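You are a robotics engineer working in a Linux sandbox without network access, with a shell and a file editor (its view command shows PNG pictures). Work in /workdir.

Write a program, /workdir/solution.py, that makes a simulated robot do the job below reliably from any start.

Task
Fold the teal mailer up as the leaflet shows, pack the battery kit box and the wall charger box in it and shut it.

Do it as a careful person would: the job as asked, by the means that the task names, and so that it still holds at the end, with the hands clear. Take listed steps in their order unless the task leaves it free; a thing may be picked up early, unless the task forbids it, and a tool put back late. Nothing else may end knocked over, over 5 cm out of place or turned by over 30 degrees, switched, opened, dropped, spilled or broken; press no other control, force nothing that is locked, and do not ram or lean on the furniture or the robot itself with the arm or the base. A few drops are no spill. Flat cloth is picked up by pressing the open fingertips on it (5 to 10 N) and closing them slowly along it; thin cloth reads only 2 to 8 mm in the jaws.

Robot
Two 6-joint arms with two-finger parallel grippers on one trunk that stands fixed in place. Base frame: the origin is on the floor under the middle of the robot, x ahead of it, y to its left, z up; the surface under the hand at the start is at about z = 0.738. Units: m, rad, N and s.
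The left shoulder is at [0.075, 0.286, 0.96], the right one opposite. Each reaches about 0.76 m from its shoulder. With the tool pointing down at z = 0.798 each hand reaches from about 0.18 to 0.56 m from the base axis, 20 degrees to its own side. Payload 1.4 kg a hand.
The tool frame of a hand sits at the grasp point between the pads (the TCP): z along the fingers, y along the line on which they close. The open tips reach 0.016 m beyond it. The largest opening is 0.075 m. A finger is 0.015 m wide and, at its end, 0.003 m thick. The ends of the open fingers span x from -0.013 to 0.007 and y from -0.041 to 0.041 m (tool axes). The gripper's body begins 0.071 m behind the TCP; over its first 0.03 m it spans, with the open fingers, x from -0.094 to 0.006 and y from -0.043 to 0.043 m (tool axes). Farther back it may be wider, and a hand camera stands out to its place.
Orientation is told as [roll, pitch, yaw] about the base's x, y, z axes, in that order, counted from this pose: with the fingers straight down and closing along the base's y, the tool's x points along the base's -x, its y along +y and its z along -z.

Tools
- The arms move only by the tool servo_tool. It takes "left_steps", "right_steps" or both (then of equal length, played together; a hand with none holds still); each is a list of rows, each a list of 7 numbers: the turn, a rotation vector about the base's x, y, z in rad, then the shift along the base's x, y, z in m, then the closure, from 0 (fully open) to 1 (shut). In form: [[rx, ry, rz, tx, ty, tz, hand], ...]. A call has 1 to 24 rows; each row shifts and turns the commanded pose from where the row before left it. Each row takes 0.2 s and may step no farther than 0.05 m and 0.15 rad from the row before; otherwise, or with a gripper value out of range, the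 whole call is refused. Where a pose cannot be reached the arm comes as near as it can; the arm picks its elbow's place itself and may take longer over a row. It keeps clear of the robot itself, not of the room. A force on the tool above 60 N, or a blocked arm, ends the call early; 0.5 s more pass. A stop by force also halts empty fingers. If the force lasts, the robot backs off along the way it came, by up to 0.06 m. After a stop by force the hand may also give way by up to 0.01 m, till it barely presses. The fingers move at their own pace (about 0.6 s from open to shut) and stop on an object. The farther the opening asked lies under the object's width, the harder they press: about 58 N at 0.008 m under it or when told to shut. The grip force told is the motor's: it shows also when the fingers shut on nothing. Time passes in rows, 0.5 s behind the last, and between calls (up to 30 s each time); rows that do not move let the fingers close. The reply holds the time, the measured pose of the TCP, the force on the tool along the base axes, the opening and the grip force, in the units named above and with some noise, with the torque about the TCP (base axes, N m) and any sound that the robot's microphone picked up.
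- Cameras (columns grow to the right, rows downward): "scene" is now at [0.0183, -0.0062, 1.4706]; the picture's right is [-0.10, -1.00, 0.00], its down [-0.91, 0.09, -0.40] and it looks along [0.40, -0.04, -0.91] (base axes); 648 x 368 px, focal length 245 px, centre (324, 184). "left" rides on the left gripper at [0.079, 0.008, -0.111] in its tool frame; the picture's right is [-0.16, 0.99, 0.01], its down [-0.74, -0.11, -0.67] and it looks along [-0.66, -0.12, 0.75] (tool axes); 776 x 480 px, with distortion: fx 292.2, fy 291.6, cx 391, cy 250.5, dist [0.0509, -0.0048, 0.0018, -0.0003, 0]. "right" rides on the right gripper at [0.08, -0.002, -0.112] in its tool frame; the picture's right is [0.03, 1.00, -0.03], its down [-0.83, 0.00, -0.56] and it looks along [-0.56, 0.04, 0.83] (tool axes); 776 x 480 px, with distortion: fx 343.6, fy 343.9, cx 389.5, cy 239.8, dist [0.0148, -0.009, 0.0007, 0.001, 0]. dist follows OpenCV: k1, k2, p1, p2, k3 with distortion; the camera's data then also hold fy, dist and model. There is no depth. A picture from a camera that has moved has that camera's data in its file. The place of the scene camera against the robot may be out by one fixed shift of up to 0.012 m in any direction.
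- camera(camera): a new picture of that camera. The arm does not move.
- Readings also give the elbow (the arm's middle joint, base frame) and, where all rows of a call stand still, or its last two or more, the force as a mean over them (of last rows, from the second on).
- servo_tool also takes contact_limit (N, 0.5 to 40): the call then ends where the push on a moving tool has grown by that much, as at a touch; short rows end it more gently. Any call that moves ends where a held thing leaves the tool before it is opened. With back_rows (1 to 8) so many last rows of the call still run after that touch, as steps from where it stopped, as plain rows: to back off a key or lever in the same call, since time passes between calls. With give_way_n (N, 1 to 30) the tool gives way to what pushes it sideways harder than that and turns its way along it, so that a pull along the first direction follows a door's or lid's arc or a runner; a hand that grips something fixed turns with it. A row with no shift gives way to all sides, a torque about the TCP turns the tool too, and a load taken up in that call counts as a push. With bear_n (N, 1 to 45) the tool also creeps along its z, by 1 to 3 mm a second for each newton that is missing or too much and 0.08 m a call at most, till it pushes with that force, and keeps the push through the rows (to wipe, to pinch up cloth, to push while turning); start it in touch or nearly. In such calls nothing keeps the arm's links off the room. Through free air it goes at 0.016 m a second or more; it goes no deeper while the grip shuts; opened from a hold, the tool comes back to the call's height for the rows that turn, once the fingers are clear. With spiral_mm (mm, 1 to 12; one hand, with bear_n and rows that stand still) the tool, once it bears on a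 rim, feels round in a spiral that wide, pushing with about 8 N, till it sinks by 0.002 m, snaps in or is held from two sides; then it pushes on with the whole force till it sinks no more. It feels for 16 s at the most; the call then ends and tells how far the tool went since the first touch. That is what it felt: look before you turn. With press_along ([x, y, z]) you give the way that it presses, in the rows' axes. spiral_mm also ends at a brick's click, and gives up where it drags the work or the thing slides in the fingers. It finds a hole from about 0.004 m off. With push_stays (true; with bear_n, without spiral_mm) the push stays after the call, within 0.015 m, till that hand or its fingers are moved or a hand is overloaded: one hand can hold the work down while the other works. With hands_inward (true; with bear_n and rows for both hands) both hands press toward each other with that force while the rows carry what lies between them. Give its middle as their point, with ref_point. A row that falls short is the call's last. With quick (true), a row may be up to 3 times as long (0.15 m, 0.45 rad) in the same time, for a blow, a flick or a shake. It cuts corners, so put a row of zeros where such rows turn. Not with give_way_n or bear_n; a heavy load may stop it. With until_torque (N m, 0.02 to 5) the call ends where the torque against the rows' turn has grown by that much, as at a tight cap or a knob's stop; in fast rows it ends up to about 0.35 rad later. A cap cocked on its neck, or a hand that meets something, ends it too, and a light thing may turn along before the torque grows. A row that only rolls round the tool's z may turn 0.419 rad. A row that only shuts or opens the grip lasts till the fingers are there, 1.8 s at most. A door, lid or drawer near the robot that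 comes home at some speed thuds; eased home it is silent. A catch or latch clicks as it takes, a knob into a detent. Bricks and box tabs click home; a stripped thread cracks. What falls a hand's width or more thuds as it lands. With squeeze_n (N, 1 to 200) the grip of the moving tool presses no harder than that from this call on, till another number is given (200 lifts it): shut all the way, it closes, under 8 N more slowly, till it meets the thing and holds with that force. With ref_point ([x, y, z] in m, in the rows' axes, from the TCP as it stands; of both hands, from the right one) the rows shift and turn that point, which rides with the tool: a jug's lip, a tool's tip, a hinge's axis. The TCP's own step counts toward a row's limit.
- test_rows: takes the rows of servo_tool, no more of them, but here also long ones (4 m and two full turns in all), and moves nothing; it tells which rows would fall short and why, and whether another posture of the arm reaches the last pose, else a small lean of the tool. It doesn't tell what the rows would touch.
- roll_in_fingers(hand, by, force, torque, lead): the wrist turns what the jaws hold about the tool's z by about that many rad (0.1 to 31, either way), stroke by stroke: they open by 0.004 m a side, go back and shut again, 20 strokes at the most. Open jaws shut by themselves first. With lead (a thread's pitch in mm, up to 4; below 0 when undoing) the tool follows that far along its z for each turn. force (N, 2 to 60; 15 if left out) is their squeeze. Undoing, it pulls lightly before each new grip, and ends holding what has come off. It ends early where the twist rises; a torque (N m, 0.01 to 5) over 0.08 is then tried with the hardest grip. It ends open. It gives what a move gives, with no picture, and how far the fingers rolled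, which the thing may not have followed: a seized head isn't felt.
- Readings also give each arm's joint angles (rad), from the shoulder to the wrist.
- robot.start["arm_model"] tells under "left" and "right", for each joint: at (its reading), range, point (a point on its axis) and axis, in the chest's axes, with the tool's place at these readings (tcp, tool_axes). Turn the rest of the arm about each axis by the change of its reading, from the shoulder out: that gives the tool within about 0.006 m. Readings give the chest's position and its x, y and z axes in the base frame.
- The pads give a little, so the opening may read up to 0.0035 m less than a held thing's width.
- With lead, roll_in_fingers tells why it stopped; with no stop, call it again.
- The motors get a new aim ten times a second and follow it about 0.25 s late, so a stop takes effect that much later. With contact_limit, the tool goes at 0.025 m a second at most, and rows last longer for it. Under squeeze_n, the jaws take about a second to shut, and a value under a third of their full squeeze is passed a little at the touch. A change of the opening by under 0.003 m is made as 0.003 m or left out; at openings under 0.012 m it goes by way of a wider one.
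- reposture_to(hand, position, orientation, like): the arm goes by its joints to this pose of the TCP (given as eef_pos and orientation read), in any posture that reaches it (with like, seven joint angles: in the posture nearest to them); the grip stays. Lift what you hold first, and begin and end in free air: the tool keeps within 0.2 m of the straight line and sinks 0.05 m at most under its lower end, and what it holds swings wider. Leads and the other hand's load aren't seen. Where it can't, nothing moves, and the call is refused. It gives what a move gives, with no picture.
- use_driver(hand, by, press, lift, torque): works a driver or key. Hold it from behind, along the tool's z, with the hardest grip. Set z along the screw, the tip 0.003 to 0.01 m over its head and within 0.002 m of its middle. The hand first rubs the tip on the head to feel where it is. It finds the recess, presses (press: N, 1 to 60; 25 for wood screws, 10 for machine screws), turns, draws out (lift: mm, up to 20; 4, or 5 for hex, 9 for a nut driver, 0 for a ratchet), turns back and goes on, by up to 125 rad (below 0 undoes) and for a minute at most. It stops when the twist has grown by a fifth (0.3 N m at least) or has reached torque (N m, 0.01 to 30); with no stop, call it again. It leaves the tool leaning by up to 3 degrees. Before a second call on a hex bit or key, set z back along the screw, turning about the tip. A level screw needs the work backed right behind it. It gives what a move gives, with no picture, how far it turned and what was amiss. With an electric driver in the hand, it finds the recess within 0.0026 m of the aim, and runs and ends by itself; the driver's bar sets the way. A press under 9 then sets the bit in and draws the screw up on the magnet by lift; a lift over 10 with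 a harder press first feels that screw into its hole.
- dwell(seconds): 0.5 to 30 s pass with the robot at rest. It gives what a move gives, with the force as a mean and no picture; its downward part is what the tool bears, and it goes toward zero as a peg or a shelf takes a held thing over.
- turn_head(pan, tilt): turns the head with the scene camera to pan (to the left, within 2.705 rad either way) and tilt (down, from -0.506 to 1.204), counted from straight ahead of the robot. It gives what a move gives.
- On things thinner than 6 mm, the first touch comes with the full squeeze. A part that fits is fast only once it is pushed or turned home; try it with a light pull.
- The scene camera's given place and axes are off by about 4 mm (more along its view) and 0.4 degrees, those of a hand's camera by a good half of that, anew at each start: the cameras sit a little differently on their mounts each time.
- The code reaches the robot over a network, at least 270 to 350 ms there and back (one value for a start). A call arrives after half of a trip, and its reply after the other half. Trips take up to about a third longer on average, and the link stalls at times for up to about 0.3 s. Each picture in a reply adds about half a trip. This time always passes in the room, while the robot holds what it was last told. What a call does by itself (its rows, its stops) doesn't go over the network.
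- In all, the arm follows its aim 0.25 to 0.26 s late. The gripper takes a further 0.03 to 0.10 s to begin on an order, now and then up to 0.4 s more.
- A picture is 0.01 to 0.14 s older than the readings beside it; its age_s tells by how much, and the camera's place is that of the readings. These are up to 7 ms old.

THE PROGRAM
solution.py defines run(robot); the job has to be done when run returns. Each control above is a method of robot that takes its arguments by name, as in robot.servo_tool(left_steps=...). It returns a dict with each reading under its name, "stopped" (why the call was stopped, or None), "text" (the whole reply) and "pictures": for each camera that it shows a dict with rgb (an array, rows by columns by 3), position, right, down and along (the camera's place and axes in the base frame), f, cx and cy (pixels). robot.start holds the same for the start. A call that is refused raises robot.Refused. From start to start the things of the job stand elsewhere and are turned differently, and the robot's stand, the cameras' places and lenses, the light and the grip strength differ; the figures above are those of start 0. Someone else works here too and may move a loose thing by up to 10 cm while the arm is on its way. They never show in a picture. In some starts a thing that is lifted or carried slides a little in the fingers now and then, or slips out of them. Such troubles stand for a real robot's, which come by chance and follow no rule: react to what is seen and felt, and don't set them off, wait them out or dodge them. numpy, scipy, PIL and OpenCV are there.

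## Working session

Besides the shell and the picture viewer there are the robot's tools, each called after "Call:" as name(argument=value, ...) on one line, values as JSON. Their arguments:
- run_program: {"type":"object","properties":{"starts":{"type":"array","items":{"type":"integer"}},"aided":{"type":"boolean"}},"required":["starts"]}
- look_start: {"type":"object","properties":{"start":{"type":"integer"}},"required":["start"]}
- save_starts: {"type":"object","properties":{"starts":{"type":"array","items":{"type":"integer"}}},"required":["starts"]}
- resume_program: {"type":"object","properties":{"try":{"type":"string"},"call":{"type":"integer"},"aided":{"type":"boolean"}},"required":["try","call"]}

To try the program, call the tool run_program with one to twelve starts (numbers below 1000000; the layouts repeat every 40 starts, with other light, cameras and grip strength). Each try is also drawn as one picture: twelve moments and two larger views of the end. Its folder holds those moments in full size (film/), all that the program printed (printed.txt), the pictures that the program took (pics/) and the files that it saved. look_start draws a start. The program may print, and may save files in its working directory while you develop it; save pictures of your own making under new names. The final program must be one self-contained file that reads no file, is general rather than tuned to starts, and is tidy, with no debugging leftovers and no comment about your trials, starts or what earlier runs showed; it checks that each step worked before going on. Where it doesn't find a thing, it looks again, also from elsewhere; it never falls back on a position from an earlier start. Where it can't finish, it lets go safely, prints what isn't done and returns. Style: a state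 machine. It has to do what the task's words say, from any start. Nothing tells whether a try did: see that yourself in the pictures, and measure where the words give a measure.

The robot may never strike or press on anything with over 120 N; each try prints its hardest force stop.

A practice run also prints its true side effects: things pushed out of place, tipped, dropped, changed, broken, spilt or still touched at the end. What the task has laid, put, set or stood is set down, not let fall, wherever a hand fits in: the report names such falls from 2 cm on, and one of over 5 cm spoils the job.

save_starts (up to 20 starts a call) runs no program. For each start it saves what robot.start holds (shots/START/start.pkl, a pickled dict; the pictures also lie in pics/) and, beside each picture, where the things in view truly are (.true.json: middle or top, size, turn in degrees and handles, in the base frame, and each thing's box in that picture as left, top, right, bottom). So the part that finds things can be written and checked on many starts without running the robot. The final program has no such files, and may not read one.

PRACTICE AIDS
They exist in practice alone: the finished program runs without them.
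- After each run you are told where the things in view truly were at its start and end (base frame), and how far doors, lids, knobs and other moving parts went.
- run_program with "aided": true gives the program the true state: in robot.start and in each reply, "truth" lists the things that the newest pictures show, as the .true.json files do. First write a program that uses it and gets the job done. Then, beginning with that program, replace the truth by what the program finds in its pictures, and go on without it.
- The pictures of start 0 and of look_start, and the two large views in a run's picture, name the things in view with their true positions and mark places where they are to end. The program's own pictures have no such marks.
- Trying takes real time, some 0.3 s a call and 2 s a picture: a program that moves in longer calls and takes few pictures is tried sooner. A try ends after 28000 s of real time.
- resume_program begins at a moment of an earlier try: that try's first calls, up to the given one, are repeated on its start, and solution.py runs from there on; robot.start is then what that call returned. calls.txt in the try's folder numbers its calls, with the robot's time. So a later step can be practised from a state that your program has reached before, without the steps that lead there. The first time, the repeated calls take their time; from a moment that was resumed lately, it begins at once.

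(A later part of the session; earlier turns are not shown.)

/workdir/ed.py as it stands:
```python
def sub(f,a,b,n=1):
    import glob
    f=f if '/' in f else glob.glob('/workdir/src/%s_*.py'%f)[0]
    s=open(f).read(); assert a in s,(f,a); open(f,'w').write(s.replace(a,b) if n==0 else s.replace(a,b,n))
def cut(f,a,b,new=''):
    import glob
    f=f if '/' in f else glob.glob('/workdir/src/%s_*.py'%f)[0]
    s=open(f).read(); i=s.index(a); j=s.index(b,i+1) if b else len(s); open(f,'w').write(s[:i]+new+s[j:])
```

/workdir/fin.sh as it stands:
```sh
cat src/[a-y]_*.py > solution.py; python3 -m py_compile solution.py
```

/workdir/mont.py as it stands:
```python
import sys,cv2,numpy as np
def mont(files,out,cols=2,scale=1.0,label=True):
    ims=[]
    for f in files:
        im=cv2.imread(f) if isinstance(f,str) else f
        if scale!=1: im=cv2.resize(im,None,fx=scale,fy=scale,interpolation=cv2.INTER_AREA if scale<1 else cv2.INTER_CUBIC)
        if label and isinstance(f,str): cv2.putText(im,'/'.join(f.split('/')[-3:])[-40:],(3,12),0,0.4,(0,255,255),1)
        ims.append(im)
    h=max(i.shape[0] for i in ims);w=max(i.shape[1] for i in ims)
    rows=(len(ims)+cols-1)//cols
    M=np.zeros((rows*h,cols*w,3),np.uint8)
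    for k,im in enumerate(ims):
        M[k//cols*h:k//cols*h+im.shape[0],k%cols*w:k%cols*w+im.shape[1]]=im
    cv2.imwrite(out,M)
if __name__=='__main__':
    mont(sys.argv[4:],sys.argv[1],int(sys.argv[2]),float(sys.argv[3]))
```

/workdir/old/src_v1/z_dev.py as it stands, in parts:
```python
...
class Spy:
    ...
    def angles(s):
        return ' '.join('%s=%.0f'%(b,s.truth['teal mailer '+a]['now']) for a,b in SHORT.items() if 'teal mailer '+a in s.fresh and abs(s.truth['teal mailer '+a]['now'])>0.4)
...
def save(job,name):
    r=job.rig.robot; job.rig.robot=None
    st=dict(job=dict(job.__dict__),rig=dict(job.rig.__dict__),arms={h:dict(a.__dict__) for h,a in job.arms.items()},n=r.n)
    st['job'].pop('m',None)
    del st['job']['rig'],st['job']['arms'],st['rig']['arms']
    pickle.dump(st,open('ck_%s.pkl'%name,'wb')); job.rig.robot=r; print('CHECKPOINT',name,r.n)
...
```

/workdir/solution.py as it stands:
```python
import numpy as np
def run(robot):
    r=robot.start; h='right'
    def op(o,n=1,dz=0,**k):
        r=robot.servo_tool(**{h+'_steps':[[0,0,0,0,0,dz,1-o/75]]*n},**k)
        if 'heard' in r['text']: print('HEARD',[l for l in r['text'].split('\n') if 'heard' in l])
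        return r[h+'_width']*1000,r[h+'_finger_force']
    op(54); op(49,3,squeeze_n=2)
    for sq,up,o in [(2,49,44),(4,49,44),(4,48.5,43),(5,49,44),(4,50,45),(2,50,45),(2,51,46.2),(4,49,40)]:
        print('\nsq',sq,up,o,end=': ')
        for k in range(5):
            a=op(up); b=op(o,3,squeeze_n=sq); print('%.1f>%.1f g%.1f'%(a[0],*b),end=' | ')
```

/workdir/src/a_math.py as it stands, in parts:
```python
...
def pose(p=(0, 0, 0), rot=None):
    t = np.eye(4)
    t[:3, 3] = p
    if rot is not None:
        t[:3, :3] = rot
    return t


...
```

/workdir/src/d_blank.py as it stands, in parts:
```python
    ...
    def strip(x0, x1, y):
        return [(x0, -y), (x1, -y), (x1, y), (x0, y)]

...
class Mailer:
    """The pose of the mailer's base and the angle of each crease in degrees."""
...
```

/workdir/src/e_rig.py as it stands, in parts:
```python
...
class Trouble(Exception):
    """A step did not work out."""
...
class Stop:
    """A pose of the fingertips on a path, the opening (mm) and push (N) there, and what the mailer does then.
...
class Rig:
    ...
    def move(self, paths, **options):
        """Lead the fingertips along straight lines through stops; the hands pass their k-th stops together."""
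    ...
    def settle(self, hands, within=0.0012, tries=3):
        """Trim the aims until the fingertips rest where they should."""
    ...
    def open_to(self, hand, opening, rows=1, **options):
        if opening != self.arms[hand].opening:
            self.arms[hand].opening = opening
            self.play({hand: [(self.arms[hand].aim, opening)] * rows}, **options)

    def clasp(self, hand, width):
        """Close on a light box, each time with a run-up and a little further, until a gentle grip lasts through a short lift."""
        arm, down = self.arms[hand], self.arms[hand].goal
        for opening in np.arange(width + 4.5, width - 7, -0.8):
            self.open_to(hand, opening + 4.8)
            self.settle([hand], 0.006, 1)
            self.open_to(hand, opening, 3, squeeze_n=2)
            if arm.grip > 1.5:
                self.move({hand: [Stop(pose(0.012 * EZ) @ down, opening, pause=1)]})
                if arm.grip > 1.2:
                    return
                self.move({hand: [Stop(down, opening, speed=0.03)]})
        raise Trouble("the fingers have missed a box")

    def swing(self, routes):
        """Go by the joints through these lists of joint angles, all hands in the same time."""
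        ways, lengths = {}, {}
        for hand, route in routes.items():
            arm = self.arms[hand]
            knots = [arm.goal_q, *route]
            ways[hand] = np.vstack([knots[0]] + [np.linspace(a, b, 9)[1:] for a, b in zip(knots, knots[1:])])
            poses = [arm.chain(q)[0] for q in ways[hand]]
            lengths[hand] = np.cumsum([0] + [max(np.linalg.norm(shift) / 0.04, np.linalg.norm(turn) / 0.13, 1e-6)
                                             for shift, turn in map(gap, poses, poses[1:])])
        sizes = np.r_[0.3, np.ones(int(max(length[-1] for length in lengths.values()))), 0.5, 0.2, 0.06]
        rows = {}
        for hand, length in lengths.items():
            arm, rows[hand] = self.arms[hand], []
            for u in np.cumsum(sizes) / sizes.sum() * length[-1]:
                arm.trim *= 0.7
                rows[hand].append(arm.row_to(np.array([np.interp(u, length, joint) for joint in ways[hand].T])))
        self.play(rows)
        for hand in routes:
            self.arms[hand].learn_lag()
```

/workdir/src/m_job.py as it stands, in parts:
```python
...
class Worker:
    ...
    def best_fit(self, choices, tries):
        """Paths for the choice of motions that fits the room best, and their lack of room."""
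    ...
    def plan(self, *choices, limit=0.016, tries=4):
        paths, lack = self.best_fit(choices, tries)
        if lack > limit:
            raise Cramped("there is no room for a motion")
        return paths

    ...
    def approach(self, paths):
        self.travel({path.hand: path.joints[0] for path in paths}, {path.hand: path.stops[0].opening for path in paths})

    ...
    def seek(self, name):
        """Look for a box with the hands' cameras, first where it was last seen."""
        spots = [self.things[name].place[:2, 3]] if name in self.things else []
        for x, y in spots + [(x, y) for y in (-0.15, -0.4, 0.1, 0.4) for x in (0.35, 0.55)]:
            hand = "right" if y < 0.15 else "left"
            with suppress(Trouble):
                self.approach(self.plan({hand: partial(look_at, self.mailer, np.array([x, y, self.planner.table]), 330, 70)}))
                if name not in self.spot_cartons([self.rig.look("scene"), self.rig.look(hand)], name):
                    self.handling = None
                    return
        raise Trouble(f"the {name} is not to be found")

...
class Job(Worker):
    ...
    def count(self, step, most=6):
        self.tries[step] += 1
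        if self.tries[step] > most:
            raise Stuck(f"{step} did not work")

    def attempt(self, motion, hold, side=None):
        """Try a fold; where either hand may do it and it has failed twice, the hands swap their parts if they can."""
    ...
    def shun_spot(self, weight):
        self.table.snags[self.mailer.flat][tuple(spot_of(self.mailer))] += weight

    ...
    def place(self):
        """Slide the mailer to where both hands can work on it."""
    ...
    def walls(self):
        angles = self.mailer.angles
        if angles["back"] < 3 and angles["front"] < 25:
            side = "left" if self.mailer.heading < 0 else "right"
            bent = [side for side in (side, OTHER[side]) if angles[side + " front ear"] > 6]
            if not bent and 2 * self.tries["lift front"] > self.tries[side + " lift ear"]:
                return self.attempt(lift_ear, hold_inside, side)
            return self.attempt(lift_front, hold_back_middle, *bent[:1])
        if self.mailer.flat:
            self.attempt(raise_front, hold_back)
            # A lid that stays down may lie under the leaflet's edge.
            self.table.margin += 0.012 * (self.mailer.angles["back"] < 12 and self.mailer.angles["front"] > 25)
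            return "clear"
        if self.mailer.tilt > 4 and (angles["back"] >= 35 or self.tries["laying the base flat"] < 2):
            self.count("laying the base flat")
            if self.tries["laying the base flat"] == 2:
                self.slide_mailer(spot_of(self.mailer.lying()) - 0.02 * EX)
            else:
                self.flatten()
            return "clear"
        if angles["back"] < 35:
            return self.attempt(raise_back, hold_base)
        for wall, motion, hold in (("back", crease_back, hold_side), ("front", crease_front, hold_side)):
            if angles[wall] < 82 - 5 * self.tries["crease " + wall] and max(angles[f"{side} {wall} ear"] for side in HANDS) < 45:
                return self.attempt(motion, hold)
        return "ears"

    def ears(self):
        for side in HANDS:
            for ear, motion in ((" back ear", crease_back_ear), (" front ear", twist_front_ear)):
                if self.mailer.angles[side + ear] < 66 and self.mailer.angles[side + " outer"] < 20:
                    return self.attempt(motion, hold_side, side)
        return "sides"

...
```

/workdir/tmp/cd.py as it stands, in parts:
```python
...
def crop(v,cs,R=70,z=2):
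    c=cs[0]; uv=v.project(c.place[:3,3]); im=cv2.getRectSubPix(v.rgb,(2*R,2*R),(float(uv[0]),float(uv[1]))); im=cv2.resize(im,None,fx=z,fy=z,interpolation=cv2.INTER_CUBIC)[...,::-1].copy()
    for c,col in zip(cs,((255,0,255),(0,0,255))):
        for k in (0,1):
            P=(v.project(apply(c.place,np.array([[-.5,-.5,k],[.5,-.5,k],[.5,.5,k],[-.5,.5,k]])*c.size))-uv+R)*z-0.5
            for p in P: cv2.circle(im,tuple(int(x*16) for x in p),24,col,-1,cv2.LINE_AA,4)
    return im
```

Call:
resume_program(try="201_start178", call=93, aided=true)

```text
start 178: the program ran to its end; ended at 305 s after 82 calls; force stops 0; side effects: post charger broken; the hand isn't clear of post charger; picture: runs/203_start178/film.png
truly, at the start (base frame, m): teal mailer middle [0.28, 0.157, 0.733], turned -101.0 degrees; battery kit box middle [0.293, -0.167, 0.74], turned 106.0 degrees; teal mailer inside top [0.284, 0.156, 0.735], turned -101.0 degrees; wall charger box middle [0.395, -0.108, 0.745], turned 139.0 degrees; teal mailer left back ear middle [0.403, 0.271, 0.733], turned to 0.0 degrees (shut 90.0, open 0.0); teal mailer left outer wall middle [0.307, 0.297, 0.733], turned to 0.0 degrees (shut 90.0, open 0.0); teal mailer right inner wall middle [0.239, -0.057, 0.733], turned to 0.0 degrees (shut 90.0, open 0.0); teal mailer right back ear middle [0.352, 0.006, 0.733], turned to 0.0 degrees (shut 90.0, open 0.0); teal mailer right wall top middle [0.246, -0.021, 0.733], turned to 0.0 degrees (shut 90.0, open 0.0); teal mailer left wall top middle [0.314, 0.335, 0.733], turned to 0.0 degrees (shut 90.0, open 0.0); teal mailer back wall middle [0.379, 0.138, 0.733], turned to -0.0 degrees (shut 90.0, open 0.0); teal mailer right outer wall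 middle [0.253, 0.017, 0.733], turned to 0.0 degrees (shut 90.0, open 0.0); teal mailer left inner wall middle [0.321, 0.371, 0.733], turned to 0.0 degrees (shut 90.0, open 0.0); teal mailer left lid wing middle [0.501, 0.24, 0.733], turned to 0.0 degrees (shut 90.0, open 0.0); teal mailer right lid wing middle [0.455, -0.002, 0.733], turned to 0.0 degrees (shut 90.0, open 0.0); teal mailer left front ear middle [0.208, 0.308, 0.733], turned to -0.0 degrees (shut 90.0, open 0.0)
truly, at the end (base frame, m): teal mailer middle [0.28, 0.157, 0.733], turned -101.0 degrees; battery kit box middle [0.337, -0.388, 0.74], turned -90.0 degrees; teal mailer inside top [0.284, 0.156, 0.735], turned -101.0 degrees; wall charger box middle [0.396, -0.107, 0.745], turned 139.0 degrees; teal mailer right back ear middle [0.352, 0.006, 0.733], turned to 0.0 degrees (shut 90.0, open 0.0); teal mailer right lid wing middle [0.455, -0.002, 0.733], turned to 0.0 degrees (shut 90.0, open 0.0); teal mailer right inner wall middle [0.239, -0.057, 0.733], turned to 0.0 degrees (shut 90.0, open 0.0); teal mailer right wall top middle [0.246, -0.021, 0.733], turned to 0.0 degrees (shut 90.0, open 0.0); teal mailer right outer wall middle [0.253, 0.017, 0.733], turned to 0.0 degrees (shut 90.0, open 0.0); logic board middle [0.534, -0.236, 0.748], turned -83.0 degrees; camera module middle [0.423, -0.308, 0.749], turned -83.0 degrees; charging port board middle [0.54, -0.285, 0.749], turned -83.0 degrees; teal mailer lid middle [0.477, 0.119, 0.733], turned to -0.0 degrees (shut 90.0, open 0.0); teal mailer back wall middle [0.379, 0.138, 0.733], turned to -0.0 degrees (shut 90.0, open 0.0); parts carrier middle [0.489, -0.337, 0.74], turned -83.0 degrees; lens ring middle [0.43, -0.368, 0.747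], turned -83.0 degrees
truly, parts that move: teal mailer left back ear turns from 90 (shut) to 0 (open) degrees: 0 at the start, 0 to 0 on the way, 0 at the end; teal mailer left outer wall turns from 90 (shut) to 0 (open) degrees: 0 at the start, 0 to 0 on the way, 0 at the end; teal mailer right inner wall turns from 90 (shut) to 0 (open) degrees: 0 at the start, 0 to 0 on the way, 0 at the end; teal mailer right back ear turns from 90 (shut) to 0 (open) degrees: 0 at the start, 0 to 0 on the way, 0 at the end; teal mailer right wall top turns from 90 (shut) to 0 (open) degrees: 0 at the start, 0 to 0 on the way, 0 at the end; teal mailer left wall top turns from 90 (shut) to 0 (open) degrees: 0 at the start, 0 to 0 on the way, 0 at the end; teal mailer back wall turns from 90 (shut) to 0 (open) degrees: -0 at the start, -0 to -0 on the way, -0 at the end; teal mailer right outer wall turns from 90 (shut) to 0 (open) degrees: 0 at the start, 0 to 0 on the way, 0 at the end

sq 2 49 44: 49.9>45.5 g5.3 | 48.6>46.0 g2.3 | 48.8>45.8 g4.4 | 48.6>45.5 g5.4 | 48.6>45.5 g5.2 | 
sq 4 49 44: 48.6>45.1 g4.8 | HEARD ['heard: crack']
49.1>41.6 g39.8 | 48.6>42.7 g0.1 | 48.6>44.7 g0.1 | 48.6>42.9 g0.1 | 
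sq 4 48.5 43: 48.8>41.8 g0.0 | 48.8>42.9 g0.1 | 48.8>42.9 g0.0 | 48.8>42.9 g0.0 | 48.8>41.8 g0.0 | 
sq 5 49 44: 48.8>44.9 g0.0 | 48.8>42.9 g0.2 | 48.8>44.9 g0.1 | 48.8>43.3 g0.0 | 49.3>43.6 g0.1 | 
sq 4 50 45: 50.6>43.6 g0.0 | 50.6>44.4 g0.0 | 50.6>44.4 g0.0 | 49.5>43.8 g0.1 | 49.7>44.0 g0.1 | 
sq 2 50 45: 49.9>44.0 g0.0 | 50.2>44.0 g0.1 | 50.2>44.0 g0.0 | 50.2>43.1 g0.0 | 49.5>43.6 g0.1 | 
sq 2 51 46.2: 50.6>44.7 g0.2 | 50.6>44.9 g0.0 | 50.8>44.9 g0.0 | 50.8>44.9 g0.0 | 50.8>46.9 g0.1 | 
sq 4 49 40: 46.9>40.9 g0.1 | 48.8>39.8 g0.6 | 48.8>39.8 g0.0 | 48.8>40.0 g0.0 | 49.1>40.0 g0.2 |
```

```bash
cd /workdir && cat src/i_room.py
```

```text
# ---------------------------------------------------------------- where things should lie

WORK_PLACE = np.array([0.425, 0.07, 0.0])
FLAT_PLACE = np.array([0.402, 0.11, 4 * DEG])
WORK_LEEWAY = np.array([0.012, 0.07, 5 * DEG])


def laid_out(points, spots):
    """The points, given in a thing's own frame, for each of its spots (x, y, heading)."""
    x, y, heading = np.asarray(spots).T[..., None]
    u, v, z = np.asarray(points).T
    return np.stack(np.broadcast_arrays(x + u * np.cos(heading) - v * np.sin(heading),
                                        y + u * np.sin(heading) + v * np.cos(heading), z), -1)


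def spot_of(thing):
    return np.r_[thing.place[:2, 3], thing.heading]


def all_spots(xs, ys, headings):
    return np.stack(np.meshgrid(xs, ys, np.multiply(headings, DEG)), -1).reshape(-1, 3)


def outline_points(m):
    panel, point = (column[(EDGES[3] > 0) & EDGES[4]][::3] for column in EDGES[:2])
    return np.einsum("nij,nj->ni", m.stack[panel, :3, :3], point) + m.stack[panel, :3, 3]


def awkwardness(m, table, spots):
    """How badly the mailer would lie at each spot for the next folds."""
    def lack(points, wanted):
        return np.maximum(wanted - table.gaps(laid_out(points, spots)).min(1), 0)

    cost = (((spots - (FLAT_PLACE if m.flat else WORK_PLACE)) / WORK_LEEWAY) ** 2).sum(1)
    if m.flat:
        # The front edge needs room for the hand and gives no hold where it is flush with the table's rim.
        # Nothing may swing up under the robot's deck.
        edge = laid_out([(-0.135, 0.05, 0), (-0.135, -0.05, 0)], spots)
        rim = sample(table.rim, on_grid(edge))
        room = np.minimum(edge[..., 0].max(1) - 0.212, np.maximum(rim - 0.032, np.minimum(-rim, -0.005)).min(1))
        room = np.minimum(room, laid_out(outline_points(Mailer(np.eye(4))), spots)[..., 0].min(1) - DECK[1, 0] - 0.008)
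        cost = np.sqrt(cost) + (np.maximum(-room, 0) / 0.004) ** 2 + (np.maximum(np.abs(spots[:, 1]) - 0.22, 0) / 0.02) ** 2
    elif all(map(m.latched, HANDS)):
        # Either hand has to reach all of the inside.
        cost += (np.maximum(np.abs(spots[:, 1]) - 0.075, 0) / 0.012) ** 2
    else:
        beside = [(u, side * v, table.z + z) for side in (1, -1) for u in (-0.02, 0.05) for v, z in ((0.28, 0), (0.33, 0.005))]
        cost += np.minimum(lack(beside, 0) / 0.005, 2) ** 2
    corners = laid_out([(u, v, 0) for u, v in ((-0.05, 0.1), (-0.05, -0.1), (0, 0.15), (0, -0.15))], spots)
    overhang = np.maximum(-sample(table.rim, on_grid(corners)).min(1), 0)
    across = laid_out([(0, v, 0) for v in np.arange(-0.25, 0.25, 0.01)], spots)
    uneven = sample(table.plain, on_grid(across)).min(1) < 0.005
    snags = sum(weight * np.exp(-(((spots - snag) / [0.025, 0.04, 0.15]) ** 2).sum(1)) for snag, weight in table.snags[m.flat].items())
    return cost + (lack(outline_points(m.at(0, 0, 0)), table.margin) / 0.004) ** 2 + (overhang / 0.005) ** 2 + uneven + snags


def best_spot(m, table):
    spots = all_spots(np.arange(0.305, 0.45, 0.01), np.arange(-0.2, 0.3, 0.015), range(-48, 49, 4))
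    return spots[awkwardness(m, table, spots).argmin()]


def sliding_way(m, table, goal):
    """Poses of the mailer from here to the goal, drawn back towards the robot where it would meet something."""
    start, points = spot_of(m), outline_points(m.at(0, 0, 0))
    way = [m]
    for spot in np.linspace(start, goal, 3 + int(np.linalg.norm((goal - start) * [1, 1, 0.25]) / 0.05))[1:-1]:
        nearer = spot - np.outer(np.arange(0, 0.06, 0.005), EX)
        room = np.minimum(table.gaps(laid_out(points, nearer)).min(1), table.margin)
        way.append(m.at(*nearer[(room + 0.2 * nearer[:, 0]).argmax()]))
    return way + [m.at(*goal)]


def working_zone(m, table, spot):
    """For each cell, how far it lies outside the room that the mailer and the hands will need."""
    way = sliding_way(m, table, spot)
    raised = way[-1].bent({wall: max(m.angles[wall], 42) for wall in ("front", "back")})
    way += sliding_way(raised, table, best_spot(raised, table))
    beside = [way[-1].point("base", x, side * y) for x, y in ((-170, 200), (-70, 390), (100, 390), (300, 260)) for side in (1, -1)]
    return distance_to(np.any([hull(beside)] + [hull(outline_points(now)) for now in way], 0)) - 0.01


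def footprint(carton, margin=0.0):
    return [(x * carton.size[0], y * (carton.size[1] + 2 * margin), 0) for x in (-0.5, 0, 0.5) for y in (-0.5, 0, 0.5)]


def taken(mailer, cartons):
    """For each cell, how far it lies from the mailer and the boxes."""
    return distance_to(np.any([hull(apply(mailer.frames[name], PANELS[name].corners)) for name in NAMES]
                              + [hull(apply(carton.place, footprint(carton))) for carton in cartons], 0))


def crowding(carton, spots, distance, margin=0.0):
    """How far a box at each spot would reach into what a map of distances stands for."""
    return np.maximum(-sample(distance, on_grid(laid_out(footprint(carton, margin), spots))).min(1), 0)


def stretch(hand, spots):
    """How far a box at each spot lies beyond where the hand grips it with ease."""
    x, y = (spots[:, :2] - SHOULDER[hand]).T
    return np.hypot(x, y) - 0.46 - 0.1 * np.cos(spots[:, 2] - np.arctan2(y, x)) ** 2


def parking_spots(carton, hand, table, zone, others):
    """Places for a box outside the working zone, the best first."""
    spots = all_spots(np.arange(0.22, 0.62, 0.02), SIDE[hand] * np.arange(-0.1, 0.7, 0.02), range(-90, 91, 30))
    x, y = (spots[:, :2] - SHOULDER[hand]).T
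    room = np.minimum(table.plain - 0.003, others - 0.02)
    cost = (crowding(carton, spots, zone) / 0.01 + crowding(carton, spots, room, 0.015) / 0.002
            + np.maximum(stretch(hand, spots), 0) / 0.01 + np.abs(np.hypot(x, y) - 0.36) / 0.1
            + np.linalg.norm(spots[:, :2] - WORK_PLACE[:2], axis=1) / 0.15 + np.maximum(0.3 - spots[:, 0], 0) / 0.04)
    chosen = []
    for _ in range(25):
        chosen.append(spots[cost.argmin()])
        cost[np.abs((spots - chosen[-1]) * [1, 1, 0.1]).max(1) < 0.045] = np.inf
    return [flat_pose(x, y, table.z, heading) for x, y, heading in chosen]


def far_side(carton, hand):
    """The one of a box's four sides that faces away from the arm, in its own axes."""
    return max((EX, -EX, EY, -EY), key=lambda side: (carton.place[:2, :3] @ side) @ unit(carton.place[:2, 3] - SHOULDER[hand])
               + 0.25 * abs(side[1]))


def nearer_spot(carton, hand, table, others):
    """A place that a box can be drawn to by its far side, and where it can be gripped."""
    moves = all_spots(np.arange(-0.2, 0.05, 0.01), np.arange(-0.2, 0.21, 0.01), range(-45, 46, 15))
    length, start, room = np.hypot(*moves.T[:2]), spot_of(carton), np.minimum(table.plain, others - 0.008)
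    askew = 1 + dot(laid_out([far_side(carton, hand)], np.outer(start[2] + moves[:, 2] / 2, EZ))[:, 0, :2], unit(moves[:, :2]))
    cost = (np.maximum(stretch(hand, start + moves), 0) / 0.01 + length / 0.1 + np.abs(moves[:, 2]) * 0.3 / (length + 0.01)
            + sum(crowding(carton, start + u * moves, room) for u in (0.2, 0.4, 0.6, 0.8, 1)) / 0.008 + 10 * (length < 0.03)
            + (askew / 0.08) ** 2)
    x, y, heading = start + moves[cost.argmin()]
    return flat_pose(x, y, table.z, heading)
```

```bash
cd /workdir && cat > tmp/e1.py <<'E'
from ed import *
cut('e','    def clasp(self','    def swing(self','''    def clasp(self, hand, width):
        """Close on a light box, each time with a run-up and a little further, until a gentle grip lasts through a short lift.

        The fingers are never told to go far beyond where they have got to, which would dent the box."""
        arm, down = self.arms[hand], self.arms[hand].goal
        opening, touches = width + 4.5, 0
        while opening > width - 8 and touches < 9:
            self.open_to(hand, opening + 4.8)
            self.settle([hand], 0.006, 1)
            self.open_to(hand, opening, 3, squeeze_n=2)
            touches += arm.grip > 0.8
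            enough = 2.2 if touches < 5 else 1.0
            if arm.grip > enough:
                self.move({hand: [Stop(pose(0.012 * EZ) @ down, opening, pause=1)]})
                if arm.grip > 0.8 * enough:
                    return
                self.move({hand: [Stop(down, opening, speed=0.03)]})
            opening = arm.width / MM - 0.7 if arm.grip > 0.8 else opening - (0.4 if touches else 0.7)
        self.open_to(hand, WIDE)
        raise Trouble("the fingers have missed a box")

''')
E
cat ed.py; python3 tmp/e1.py 2>&1 || PYTHONPATH=. python3 tmp/e1.py; grep -n "def clasp" -A24 src/e_rig.py | tail -6; cat runs/201_start183/printed.txt; grep -n "def lift_front" -A26 src/h_folds.py; grep -n "def lift_ear" -A22 src/h_folds.py; grep -n "def look_at" -A12 src/h_folds.py; ls runs/201_start183/pics | tr '\n' ' ' | sed 's/.png//g; s/[0-9]*_[a-z]*.json//g' | cut -c1-1500
```

```text
def sub(f,a,b,n=1):
    import glob
    f=f if '/' in f else glob.glob('/workdir/src/%s_*.py'%f)[0]
    s=open(f).read(); assert a in s,(f,a); open(f,'w').write(s.replace(a,b) if n==0 else s.replace(a,b,n))
def cut(f,a,b,new=''):
    import glob
    f=f if '/' in f else glob.glob('/workdir/src/%s_*.py'%f)[0]
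    s=open(f).read(); i=s.index(a); j=s.index(b,i+1) if b else len(s); open(f,'w').write(s[:i]+new+s[j:])
285-        raise Trouble("the fingers have missed a box")
286-
287-    def swing(self, routes):
288-        """Go by the joints through these lists of joint angles, all hands in the same time."""
289-        ways, lengths = {}, {}
290-        for hand, route in routes.items():
In state clear: the mailer has been moved
In state clear: the wall charger box is not to be found
In state recover: the wall charger box is not to be found
In state recover: the wall charger box is not to be found
In state recover: the wall charger box is not to be found
In state recover: the wall charger box is not to be found
In state walls: the finger has slipped off the card
In state walls: the finger has slipped off the card
In state walls: the finger has slipped off the card
In state walls: the finger has slipped off the card
In state walls: the finger has slipped off the card
In state walls: the finger has slipped off the card
In state walls: the finger has slipped off the card
Not done: left lift front did not work, so the mailer is not folded, packed and shut.
170:def lift_front(m, pick, hand):
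171-    panel, x, y = (hand + " front ear", -132, 118) if m.angles[hand + " front ear"] > 6 else ("front", -135.5, pick(40, 45))
172-    return lift_edge(m.tipped, panel, (x, SIDE[hand] * y), (66.4, SIDE[hand] * y), pick(109, 7), -1, 2, 7, 35, pick, hand)
173-
174-
175-def raise_front(m, pick, hand):
176-    """Swing the base up about the back wall's crease; then pinch the front wall and keep it upright while the base comes down."""
177-    y, swing, tilt, rolls = SIDE[hand] * pick(55, 28), pick(74, 8), pick(15, 25), (pick(-20, 16), pick(-15, 25))
178-    start = m.angles["back"]
179-
180-    def stop(now, lean, opening=0.0, aside=0.0, **changes):
181-        tips = tips_at(m, hand, now.point("front", -135.5, y), 90, tilt, lean, aside) @ pose(0.016 * EZ)
182-        tips[2, 3] = max(tips[2, 3], m.hinge[2] + 0.005)
183-        return Stop(tips, opening, mailer=now, touch=("front", "table"), speed=0.06, **changes)
184-
185-    def pushed(angle, lift=0.0):
186-        now = m.tipped(angle).bent({"front": m.angles["front"] + 3.5 * lift})
187-        force = now.vector("base", lift / np.tan((angle + 15) * DEG), 0, lift)
188-        return stop(now, np.interp(angle, [25, 70], rolls), 46, -24, force=force)
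189-
190-    def pinched(back, front, tipped=None, **changes):
191-        now = m.bent({"back": back, "front": front}).lying(back if tipped is None else tipped)
192-        return stop(now, now.tilt + front - 90, held=tipped is None, **changes)
193-
194-    before, back = pushed(start).shifted(-0.012 * m.level[:, 0]), kept(swing)
195-    sprung = stop(m.bent({"back": back, "front": kept(95)}).lying(), -12, 44, held=False)
196-    return [before.shifted(0.035 * EZ), replace(before, then="steady"), pushed(start),
164:def lift_ear(m, pick, hand):
165-    """Leave a front ear slightly bent, so that the pad gets a deeper hold at its root."""
166-    ear, x, side = hand + " front ear", pick(-94, 12), SIDE[hand]
167-    return lift_edge(lambda a: m.bent({ear: a}), ear, (x, side * 166.4), (x, side * 105), -14, 1, 1, 6, 55, pick, hand)
168-
169-
170-def lift_front(m, pick, hand):
171-    panel, x, y = (hand + " front ear", -132, 118) if m.angles[hand + " front ear"] > 6 else ("front", -135.5, pick(40, 45))
172-    return lift_edge(m.tipped, panel, (x, SIDE[hand] * y), (66.4, SIDE[hand] * y), pick(109, 7), -1, 2, 7, 35, pick, hand)
173-
174-
175-def raise_front(m, pick, hand):
176-    """Swing the base up about the back wall's crease; then pinch the front wall and keep it upright while the base comes down."""
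177-    y, swing, tilt, rolls = SIDE[hand] * pick(55, 28), pick(74, 8), pick(15, 25), (pick(-20, 16), pick(-15, 25))
178-    start = m.angles["back"]
179-
180-    def stop(now, lean, opening=0.0, aside=0.0, **changes):
181-        tips = tips_at(m, hand, now.point("front", -135.5, y), 90, tilt, lean, aside) @ pose(0.016 * EZ)
182-        tips[2, 3] = max(tips[2, 3], m.hinge[2] + 0.005)
183-        return Stop(tips, opening, mailer=now, touch=("front", "table"), speed=0.06, **changes)
184-
185-    def pushed(angle, lift=0.0):
186-        now = m.tipped(angle).bent({"front": m.angles["front"] + 3.5 * lift})
45:def look_at(m, target, distance, heading, pick, hand):
46-    """Point the hand's camera at a point, so that it shows beyond the fingertips. The heading is the robot's."""
47-    turn = attitude(-SIDE[hand] * pick(heading, 30), pick(20, 15))
48-    eye = target - pick(distance, 80) * MM * (turn @ rotv(-pick(20, 5) * DEG * EY) @ EZ)
49-    return [Stop(pose(eye, turn) @ pose([-0.08, 0, 0.127]), mailer=m)]
50-
51-
52-def watch(m, pick, hand):
53-    return look_at(m, m.point("base", 30, 0, 40), 400, 80, pick, hand)
54-
55-
56-SURVEY = ((0.39, 0.06, 0.19, 40, 0), (0.32, 0.21, 0.10, 55, 15), (0.51, 0.21, 0.11, 100, -10), (0.49, 0.06, 0.13, 10, 20),
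57-          (0.41, -0.04, 0.10, 95, -20), (0.32, -0.01, 0.10, 45, 0), (0.38, 0.10, 0.09, -20, 0), (0.38, 0.35, 0.15, 80, 0))
 000_left  000_right  000_scene  003_scene  007_left  009_left  012_left  014_left  017_left  020_left  022_left  025_left  031_right  033_right  036_right  038_right  041_right  044_right  046_right  049_right  055_right  087_scene  098_scene  099_right  104_left  107_left  119_scene  120_left  123_left  155_scene  167_left  168_right  169_scene  175_left  176_right  177_scene  179_scene  180_left  185_left  217_scene  226_scene  227_right  229_scene  230_right  232_scene  233_right  235_scene  236_right  238_scene  239_right  241_scene  242_right  245_scene  246_left  248_scene  249_left  254_left  255_right  256_scene  259_left  260_right  261_scene  263_scene  264_right  266_scene  267_right  269_scene  270_right  272_scene  273_right  275_scene  276_right  278_scene  279_right  281_scene  282_left  284_scene  285_left  290_left  291_right  292_scene  295_left  296_right  297_scene  299_scene  300_right  302_scene  303_right  305_scene  306_right  308_scene  309_right  311_scene  312_right  314_scene  315_right  317_scene  318_left  320_scene  321_left  326_left  327_right  328_scene  331_left  332_right  333_scene  335_scene  336_right  338_scene  339_right  341_scene  342_right  344_scene  345_right  347_scene  348_right  350_scene  351_right  353_scene  354_left  356_scene  357_left  361_left  362_right  363_scene  366_left  367_right  368_scene  370_scene  371_right  373_scene  374_right  376_scene  377_right  379_scene  380_right  382_scene  383_right  385_scene  386
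```

View /workdir/runs/201_start183/film.png

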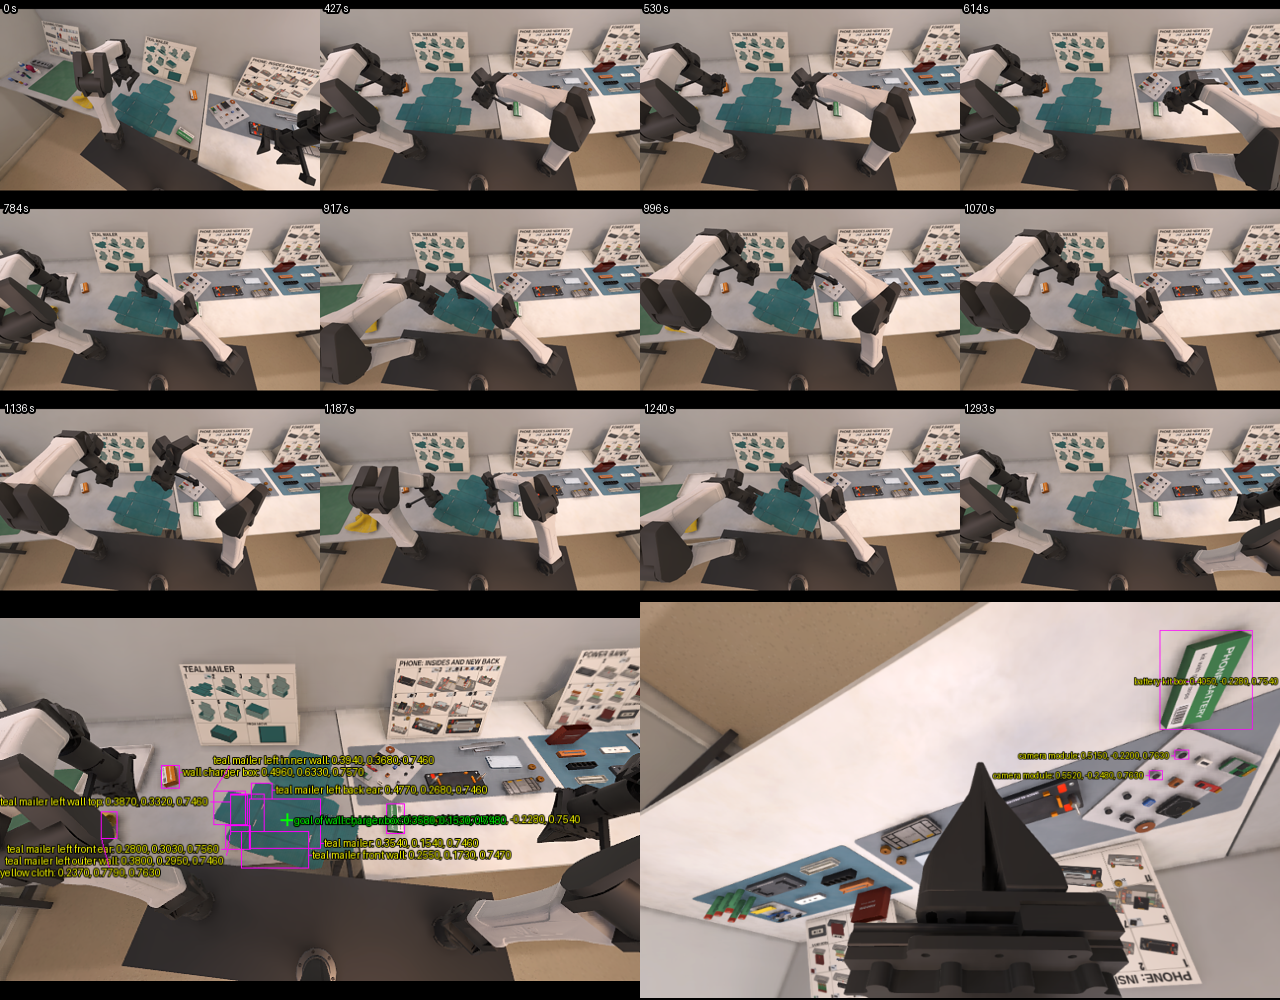

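```bash
cd /workdir && grep -n "def lift_edge" -A30 src/h_folds.py | cut -d- -f2- ; ls runs/201_start183/film; ls runs/201_start183/pics/*_scene.png | tail -22 | xargs -n1 basename | tr '\n' ' '; python3 - <<'E'
from PIL import Image
import glob
fs=sorted(glob.glob('/workdir/runs/201_start183/film/*'))
P=sorted(glob.glob('/workdir/runs/201_start183/pics/*_left.png'))
ims=[Image.open(f).convert('RGB') for f in (fs[5],fs[10])]
ims=[i.crop((120,90,380,285)).resize((640,480),Image.LANCZOS) for i in ims]+[Image.open(f).convert('RGB').resize((640,396)) for f in P[-2:]]
o=Image.new('RGB',(1280,876))
for k,i in enumerate(ims): o.paste(i,(640*(k%2),480*(k//2)))
o.save('/workdir/tmp/a.png'); print(P[-2:])
E
```

```text
140:def lift_edge(bend, panel, edge, hinge, heading, finger, resistance, hard, goal, pick, hand):
    """Press one pad against the edge of a lying panel and lift it by friction, so that its crease keeps an angle.

    Only the very end of the pad gets hold, and only if it stands nearly upright and its lower corner leads."""
    m, tilt = bend(0), pick(11, 12)
    axle = m.point("base", *hinge, -1)
    span = m.point(panel, *edge, -1) - axle
    radius, out = np.linalg.norm(span), unit(span)

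    def stop(angle, inward=0.0, upward=0.0, opening=59.0, speed=0.05, **changes):
        ray, lift = (np.cos(a * DEG) * out + np.sin(a * DEG) * EZ for a in (angle, angle + 90))
        tips = tips_at(m, hand, axle + radius * ray + 0.1 * tilt * MM * EZ, heading, tilt, 5 * finger, 29.5 * finger)
        return Stop(tips, opening, upward * lift - inward * ray, bend(angle), (panel, "front", "base", "table"),
                    speed=speed, **changes)

    down, rest = stop(0, opening=WIDE), kept(goal - 4)
    return [down.shifted(0.03 * EZ), down.shifted(0.01 * EZ, exact=True), down.shifted(0.001 * EZ), stop(0, 0, -2),
            stop(0, hard, -3, pause=1), stop(0.2 / radius, hard, 1, speed=0.02),
            stop(0.7 / radius, hard, 0.6 * resistance, speed=0.03, then="check_hold"),
            *(stop(angle, hard, resistance) for angle in np.linspace(1.3 / radius, goal, 3)),
            stop((goal + rest) / 2, 0.4 * hard, 0.4 * resistance), stop(rest), stop(rest).shifted(0.012 * out),
            stop(rest).shifted(0.02 * out + 0.03 * EZ)]


def lift_ear(m, pick, hand):
    """Leave a front ear slightly bent, so that the pad gets a deeper hold at its root."""
    ear, x, side = hand + " front ear", pick(-94, 12), SIDE[hand]
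    return lift_edge(lambda a: m.bent({ear: a}), ear, (x, side * 166.4), (x, side * 105), -14, 1, 1, 6, 55, pick, hand)


def lift_front(m, pick, hand):
00_0s.png
01_427s.png
02_530s.png
03_614s.png
04_784s.png
05_917s.png
06_996s.png
07_1070s.png
08_1136s.png
09_1187s.png
10_1240s.png
11_1293s.png
588_scene.png 594_scene.png 597_scene.png 611_scene.png 613_scene.png 626_scene.png 632_scene.png 634_scene.png 649_scene.png 655_scene.png 658_scene.png 673_scene.png 675_scene.png 689_scene.png 695_scene.png 698_scene.png 712_scene.png 714_scene.png 728_scene.png 734_scene.png 737_scene.png 752_scene.png ['/workdir/runs/201_start183/pics/732_left.png', '/workdir/runs/201_start183/pics/750_left.png']
```

View /workdir/tmp/a.png

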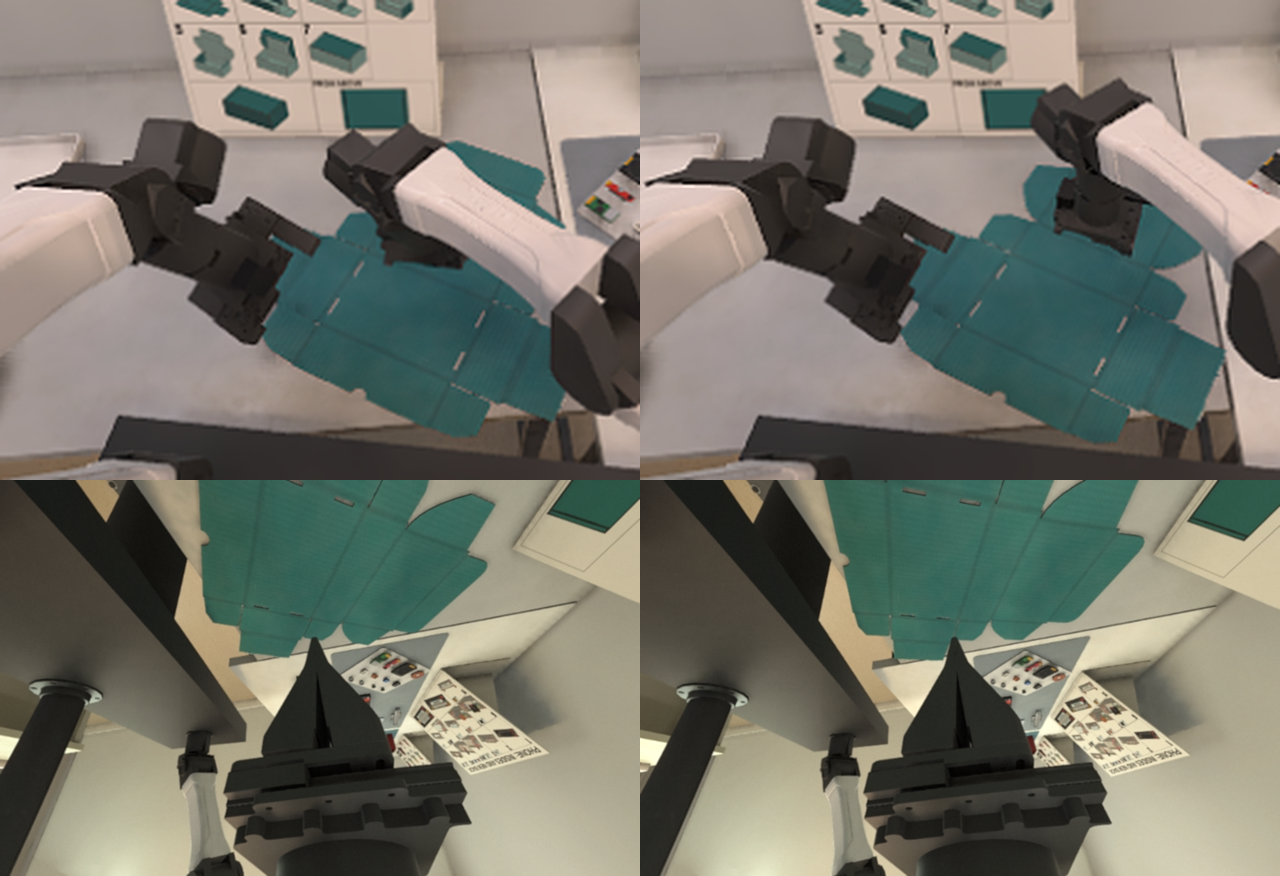

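```bash
cd /workdir && cat > tmp/e2.py <<'E'
from ed import *
cut('m','        spots = [self.things[name].place[:2, 3]] if name','                if name not in self.spot_cartons','''        last = [(*self.things[name].place[:2, 3], heading) for heading in (70, 10)] if name in self.things else []
        others = [(x, y, 70) for y in (-0.15, -0.4, 0.1, 0.4) for x in (0.35, 0.55)] + [(0.45, y, 10) for y in (0.62, -0.62)]
        for x, y, heading in last + others:
            hand = "right" if y < 0.15 else "left"
            with suppress(Trouble):
                self.approach(self.plan({hand: partial(look_at, self.mailer, np.array([x, y, self.planner.table]), 330, heading)}))
''')
cut('m','''            side = "left" if self.mailer.heading < 0 else "right"''','        if self.mailer.flat:\n            self.attempt(raise_front','''            return "front"
''')
sub('m','''    def ears(self):''','''    def front(self):
        """Get the front wall off the table by its edge, else by a bent ear, else with the other hand or at another spot."""
        side = "left" if self.mailer.heading < 0 else "right"
        bent = [side for side in (side, OTHER[side]) if self.mailer.angles[side + " front ear"] > 6]
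        slips = sum(self.tries[hand + " lift front"] for hand in HANDS)
        if slips // 3 + self.tries["lift front"] // 3 > self.tries["finding another spot"]:
            self.count("finding another spot")
            self.shun_spot(10)
            return "clear"
        if bent:
            return self.attempt(lift_front, hold_back_middle, OTHER[bent[0]] if slips % 3 == 2 else bent[0])
        if min(2 * self.tries["lift front"], 6) > self.tries[side + " lift ear"]:
            return self.attempt(lift_ear, hold_inside, side)
        return self.attempt(lift_front, hold_back_middle)

    def ears(self):''')
E
grep -c "def front" src/m_job.py; PYTHONPATH=. python3 tmp/e2.py; sh fin.sh; python3 unused.py; grep -n "def walls" -A8 src/m_job.py; grep -n "def search_carton" -A22 src/f_ucarton.py | cut -d- -f2-; grep -n "def clasp" -A8 src/e_rig.py | tail -4; cat lib.py
```

```text
0
[('run', 2795), ('__call__', 1247)]
steady ['stop']
skim ['stop']
check_pinch ['stop']
press_lightly ['stop']
long [] 2799
542:    def walls(self):
543-        angles = self.mailer.angles
544-        if angles["back"] < 3 and angles["front"] < 25:
545-            return "front"
546-        if self.mailer.flat:
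547-            self.attempt(raise_front, hold_back)
548-            # A lid that stays down may lie under the leaflet's edge.
549-            self.table.margin += 0.012 * (self.mailer.angles["back"] < 12 and self.mailer.angles["front"] > 25)
550-            return "clear"
63:def search_carton(view, name, mailer, table):
    """All that the picture shows in full of what may be the box of this name, each with its misfit."""
    size = np.array(CARTONS[name])
    mask = (tint(view, name) > 0.22 * (view.light + 20)).astype(np.uint8) * view.free
    found = []
    for blob in cv2.findContours(cv2.morphologyEx(mask, cv2.MORPH_CLOSE, np.ones((5, 5))), cv2.RETR_EXTERNAL,
                                 cv2.CHAIN_APPROX_SIMPLE)[0]:
        (x, y), sides, turn = cv2.minAreaRect(view.on_level(blob, table + size[2])[:, :2].astype(np.float32))
        steep = unit(view.pose[:3, 3] - [x, y, table])[2] > 0.57
        if steep and 0.25 < np.prod(sides) / np.prod(size[:2]) < 2.5 and 0.1 < x < 0.85 and abs(y) < 0.7:
            guess = Carton(name, flat_pose(x, y, table, (turn + 90 * (sides[0] < sides[1])) * DEG), size)
            carton, misfit = fit_carton(view, guess, mailer)
            misfit += 2 * (np.log(carton.size / size) ** 2).sum()
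            top = carton.points([(x, y, 1) for x in np.linspace(-0.5, 0.5, 5) for y in (-0.5, 0, 0.5)])
            shown = view.shows(view.project(top)) & (mailer.hits(view.pose[:3, 3], top).min(0) > 0)
            if misfit < 0.4 and shown.mean() > 0.7:
                found.append((misfit + 1 - shown.mean(), carton))
    return found
271-        opening, touches = width + 4.5, 0
272-        while opening > width - 8 and touches < 9:
273-            self.open_to(hand, opening + 4.8)
274-            self.settle([hand], 0.006, 1)
import glob
for _f in sorted(glob.glob('/workdir/src/[a-z]_*.py')): exec(compile(open(_f).read(),_f,'exec'))
from mont import mont
import json
def pic_of(f):
    p=json.load(open(f.replace('.png','.json'))); p['rgb']=cv2.imread(f)[...,::-1].copy(); return p
import sys
class Fix:
    def __init__(s,v): s.v=list(v); s.values=[]
    def __call__(s,a,b): return s.v.pop(0)
```

```bash
cd /workdir && timeout 100 python3 - <<'E'
from lib import *
j=ck('200_start164',70)
print(j.state)
for x,y,h in ((.496,.633,70),(.496,.633,10),(.45,.62,10),(.45,-.62,10),(.34,-.39,10)):
    hand='right' if y<.15 else 'left'
    print(x,y,h,round(j.best_fit([{hand:partial(look_at,j.mailer,np.array([x,y,j.planner.table]),330,h)}],2)[1],4))
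calls=[]
Job.attempt=lambda s,m,h,side=None:(s.count(f"{side or ''} {m.__name__}".strip().replace('_',' ')),calls.append((m.__name__,side)),'clear')[-1]
for bend in (False,True):
    j.tries=Counter(); calls=[]; j.mailer=Mailer(j.mailer.place)
    try:
        for k in range(30):
            n=len(calls); assert j.walls()=='front'; j.front()
            if len(calls)==n: calls.append('move')
            elif bend and calls[-1][0]=='lift_ear': j.mailer=j.mailer.bent({calls[-1][1]+' front ear':20})
    except Stuck as e: print(e,[c if c=='move' else c[0][5:]+(c[1] or '-')[0] for c in calls])
E
cp solution.py final_v2.py
```

```text
clear
0.496 0.633 70 0.0262
0.496 0.633 10 -0.0038
0.45 0.62 10 -0.0105
0.45 -0.62 10 -0.0133
0.34 -0.39 10 -0.0138
lift front did not work ['front-', 'earr', 'earr', 'front-', 'earr', 'earr', 'front-', 'move', 'earr', 'earr', 'front-', 'front-', 'front-', 'move']
right lift front did not work ['front-', 'earr', 'frontr', 'frontr', 'frontl', 'move', 'frontr', 'frontr', 'frontl', 'move', 'frontr', 'frontr', 'frontl', 'move']
```

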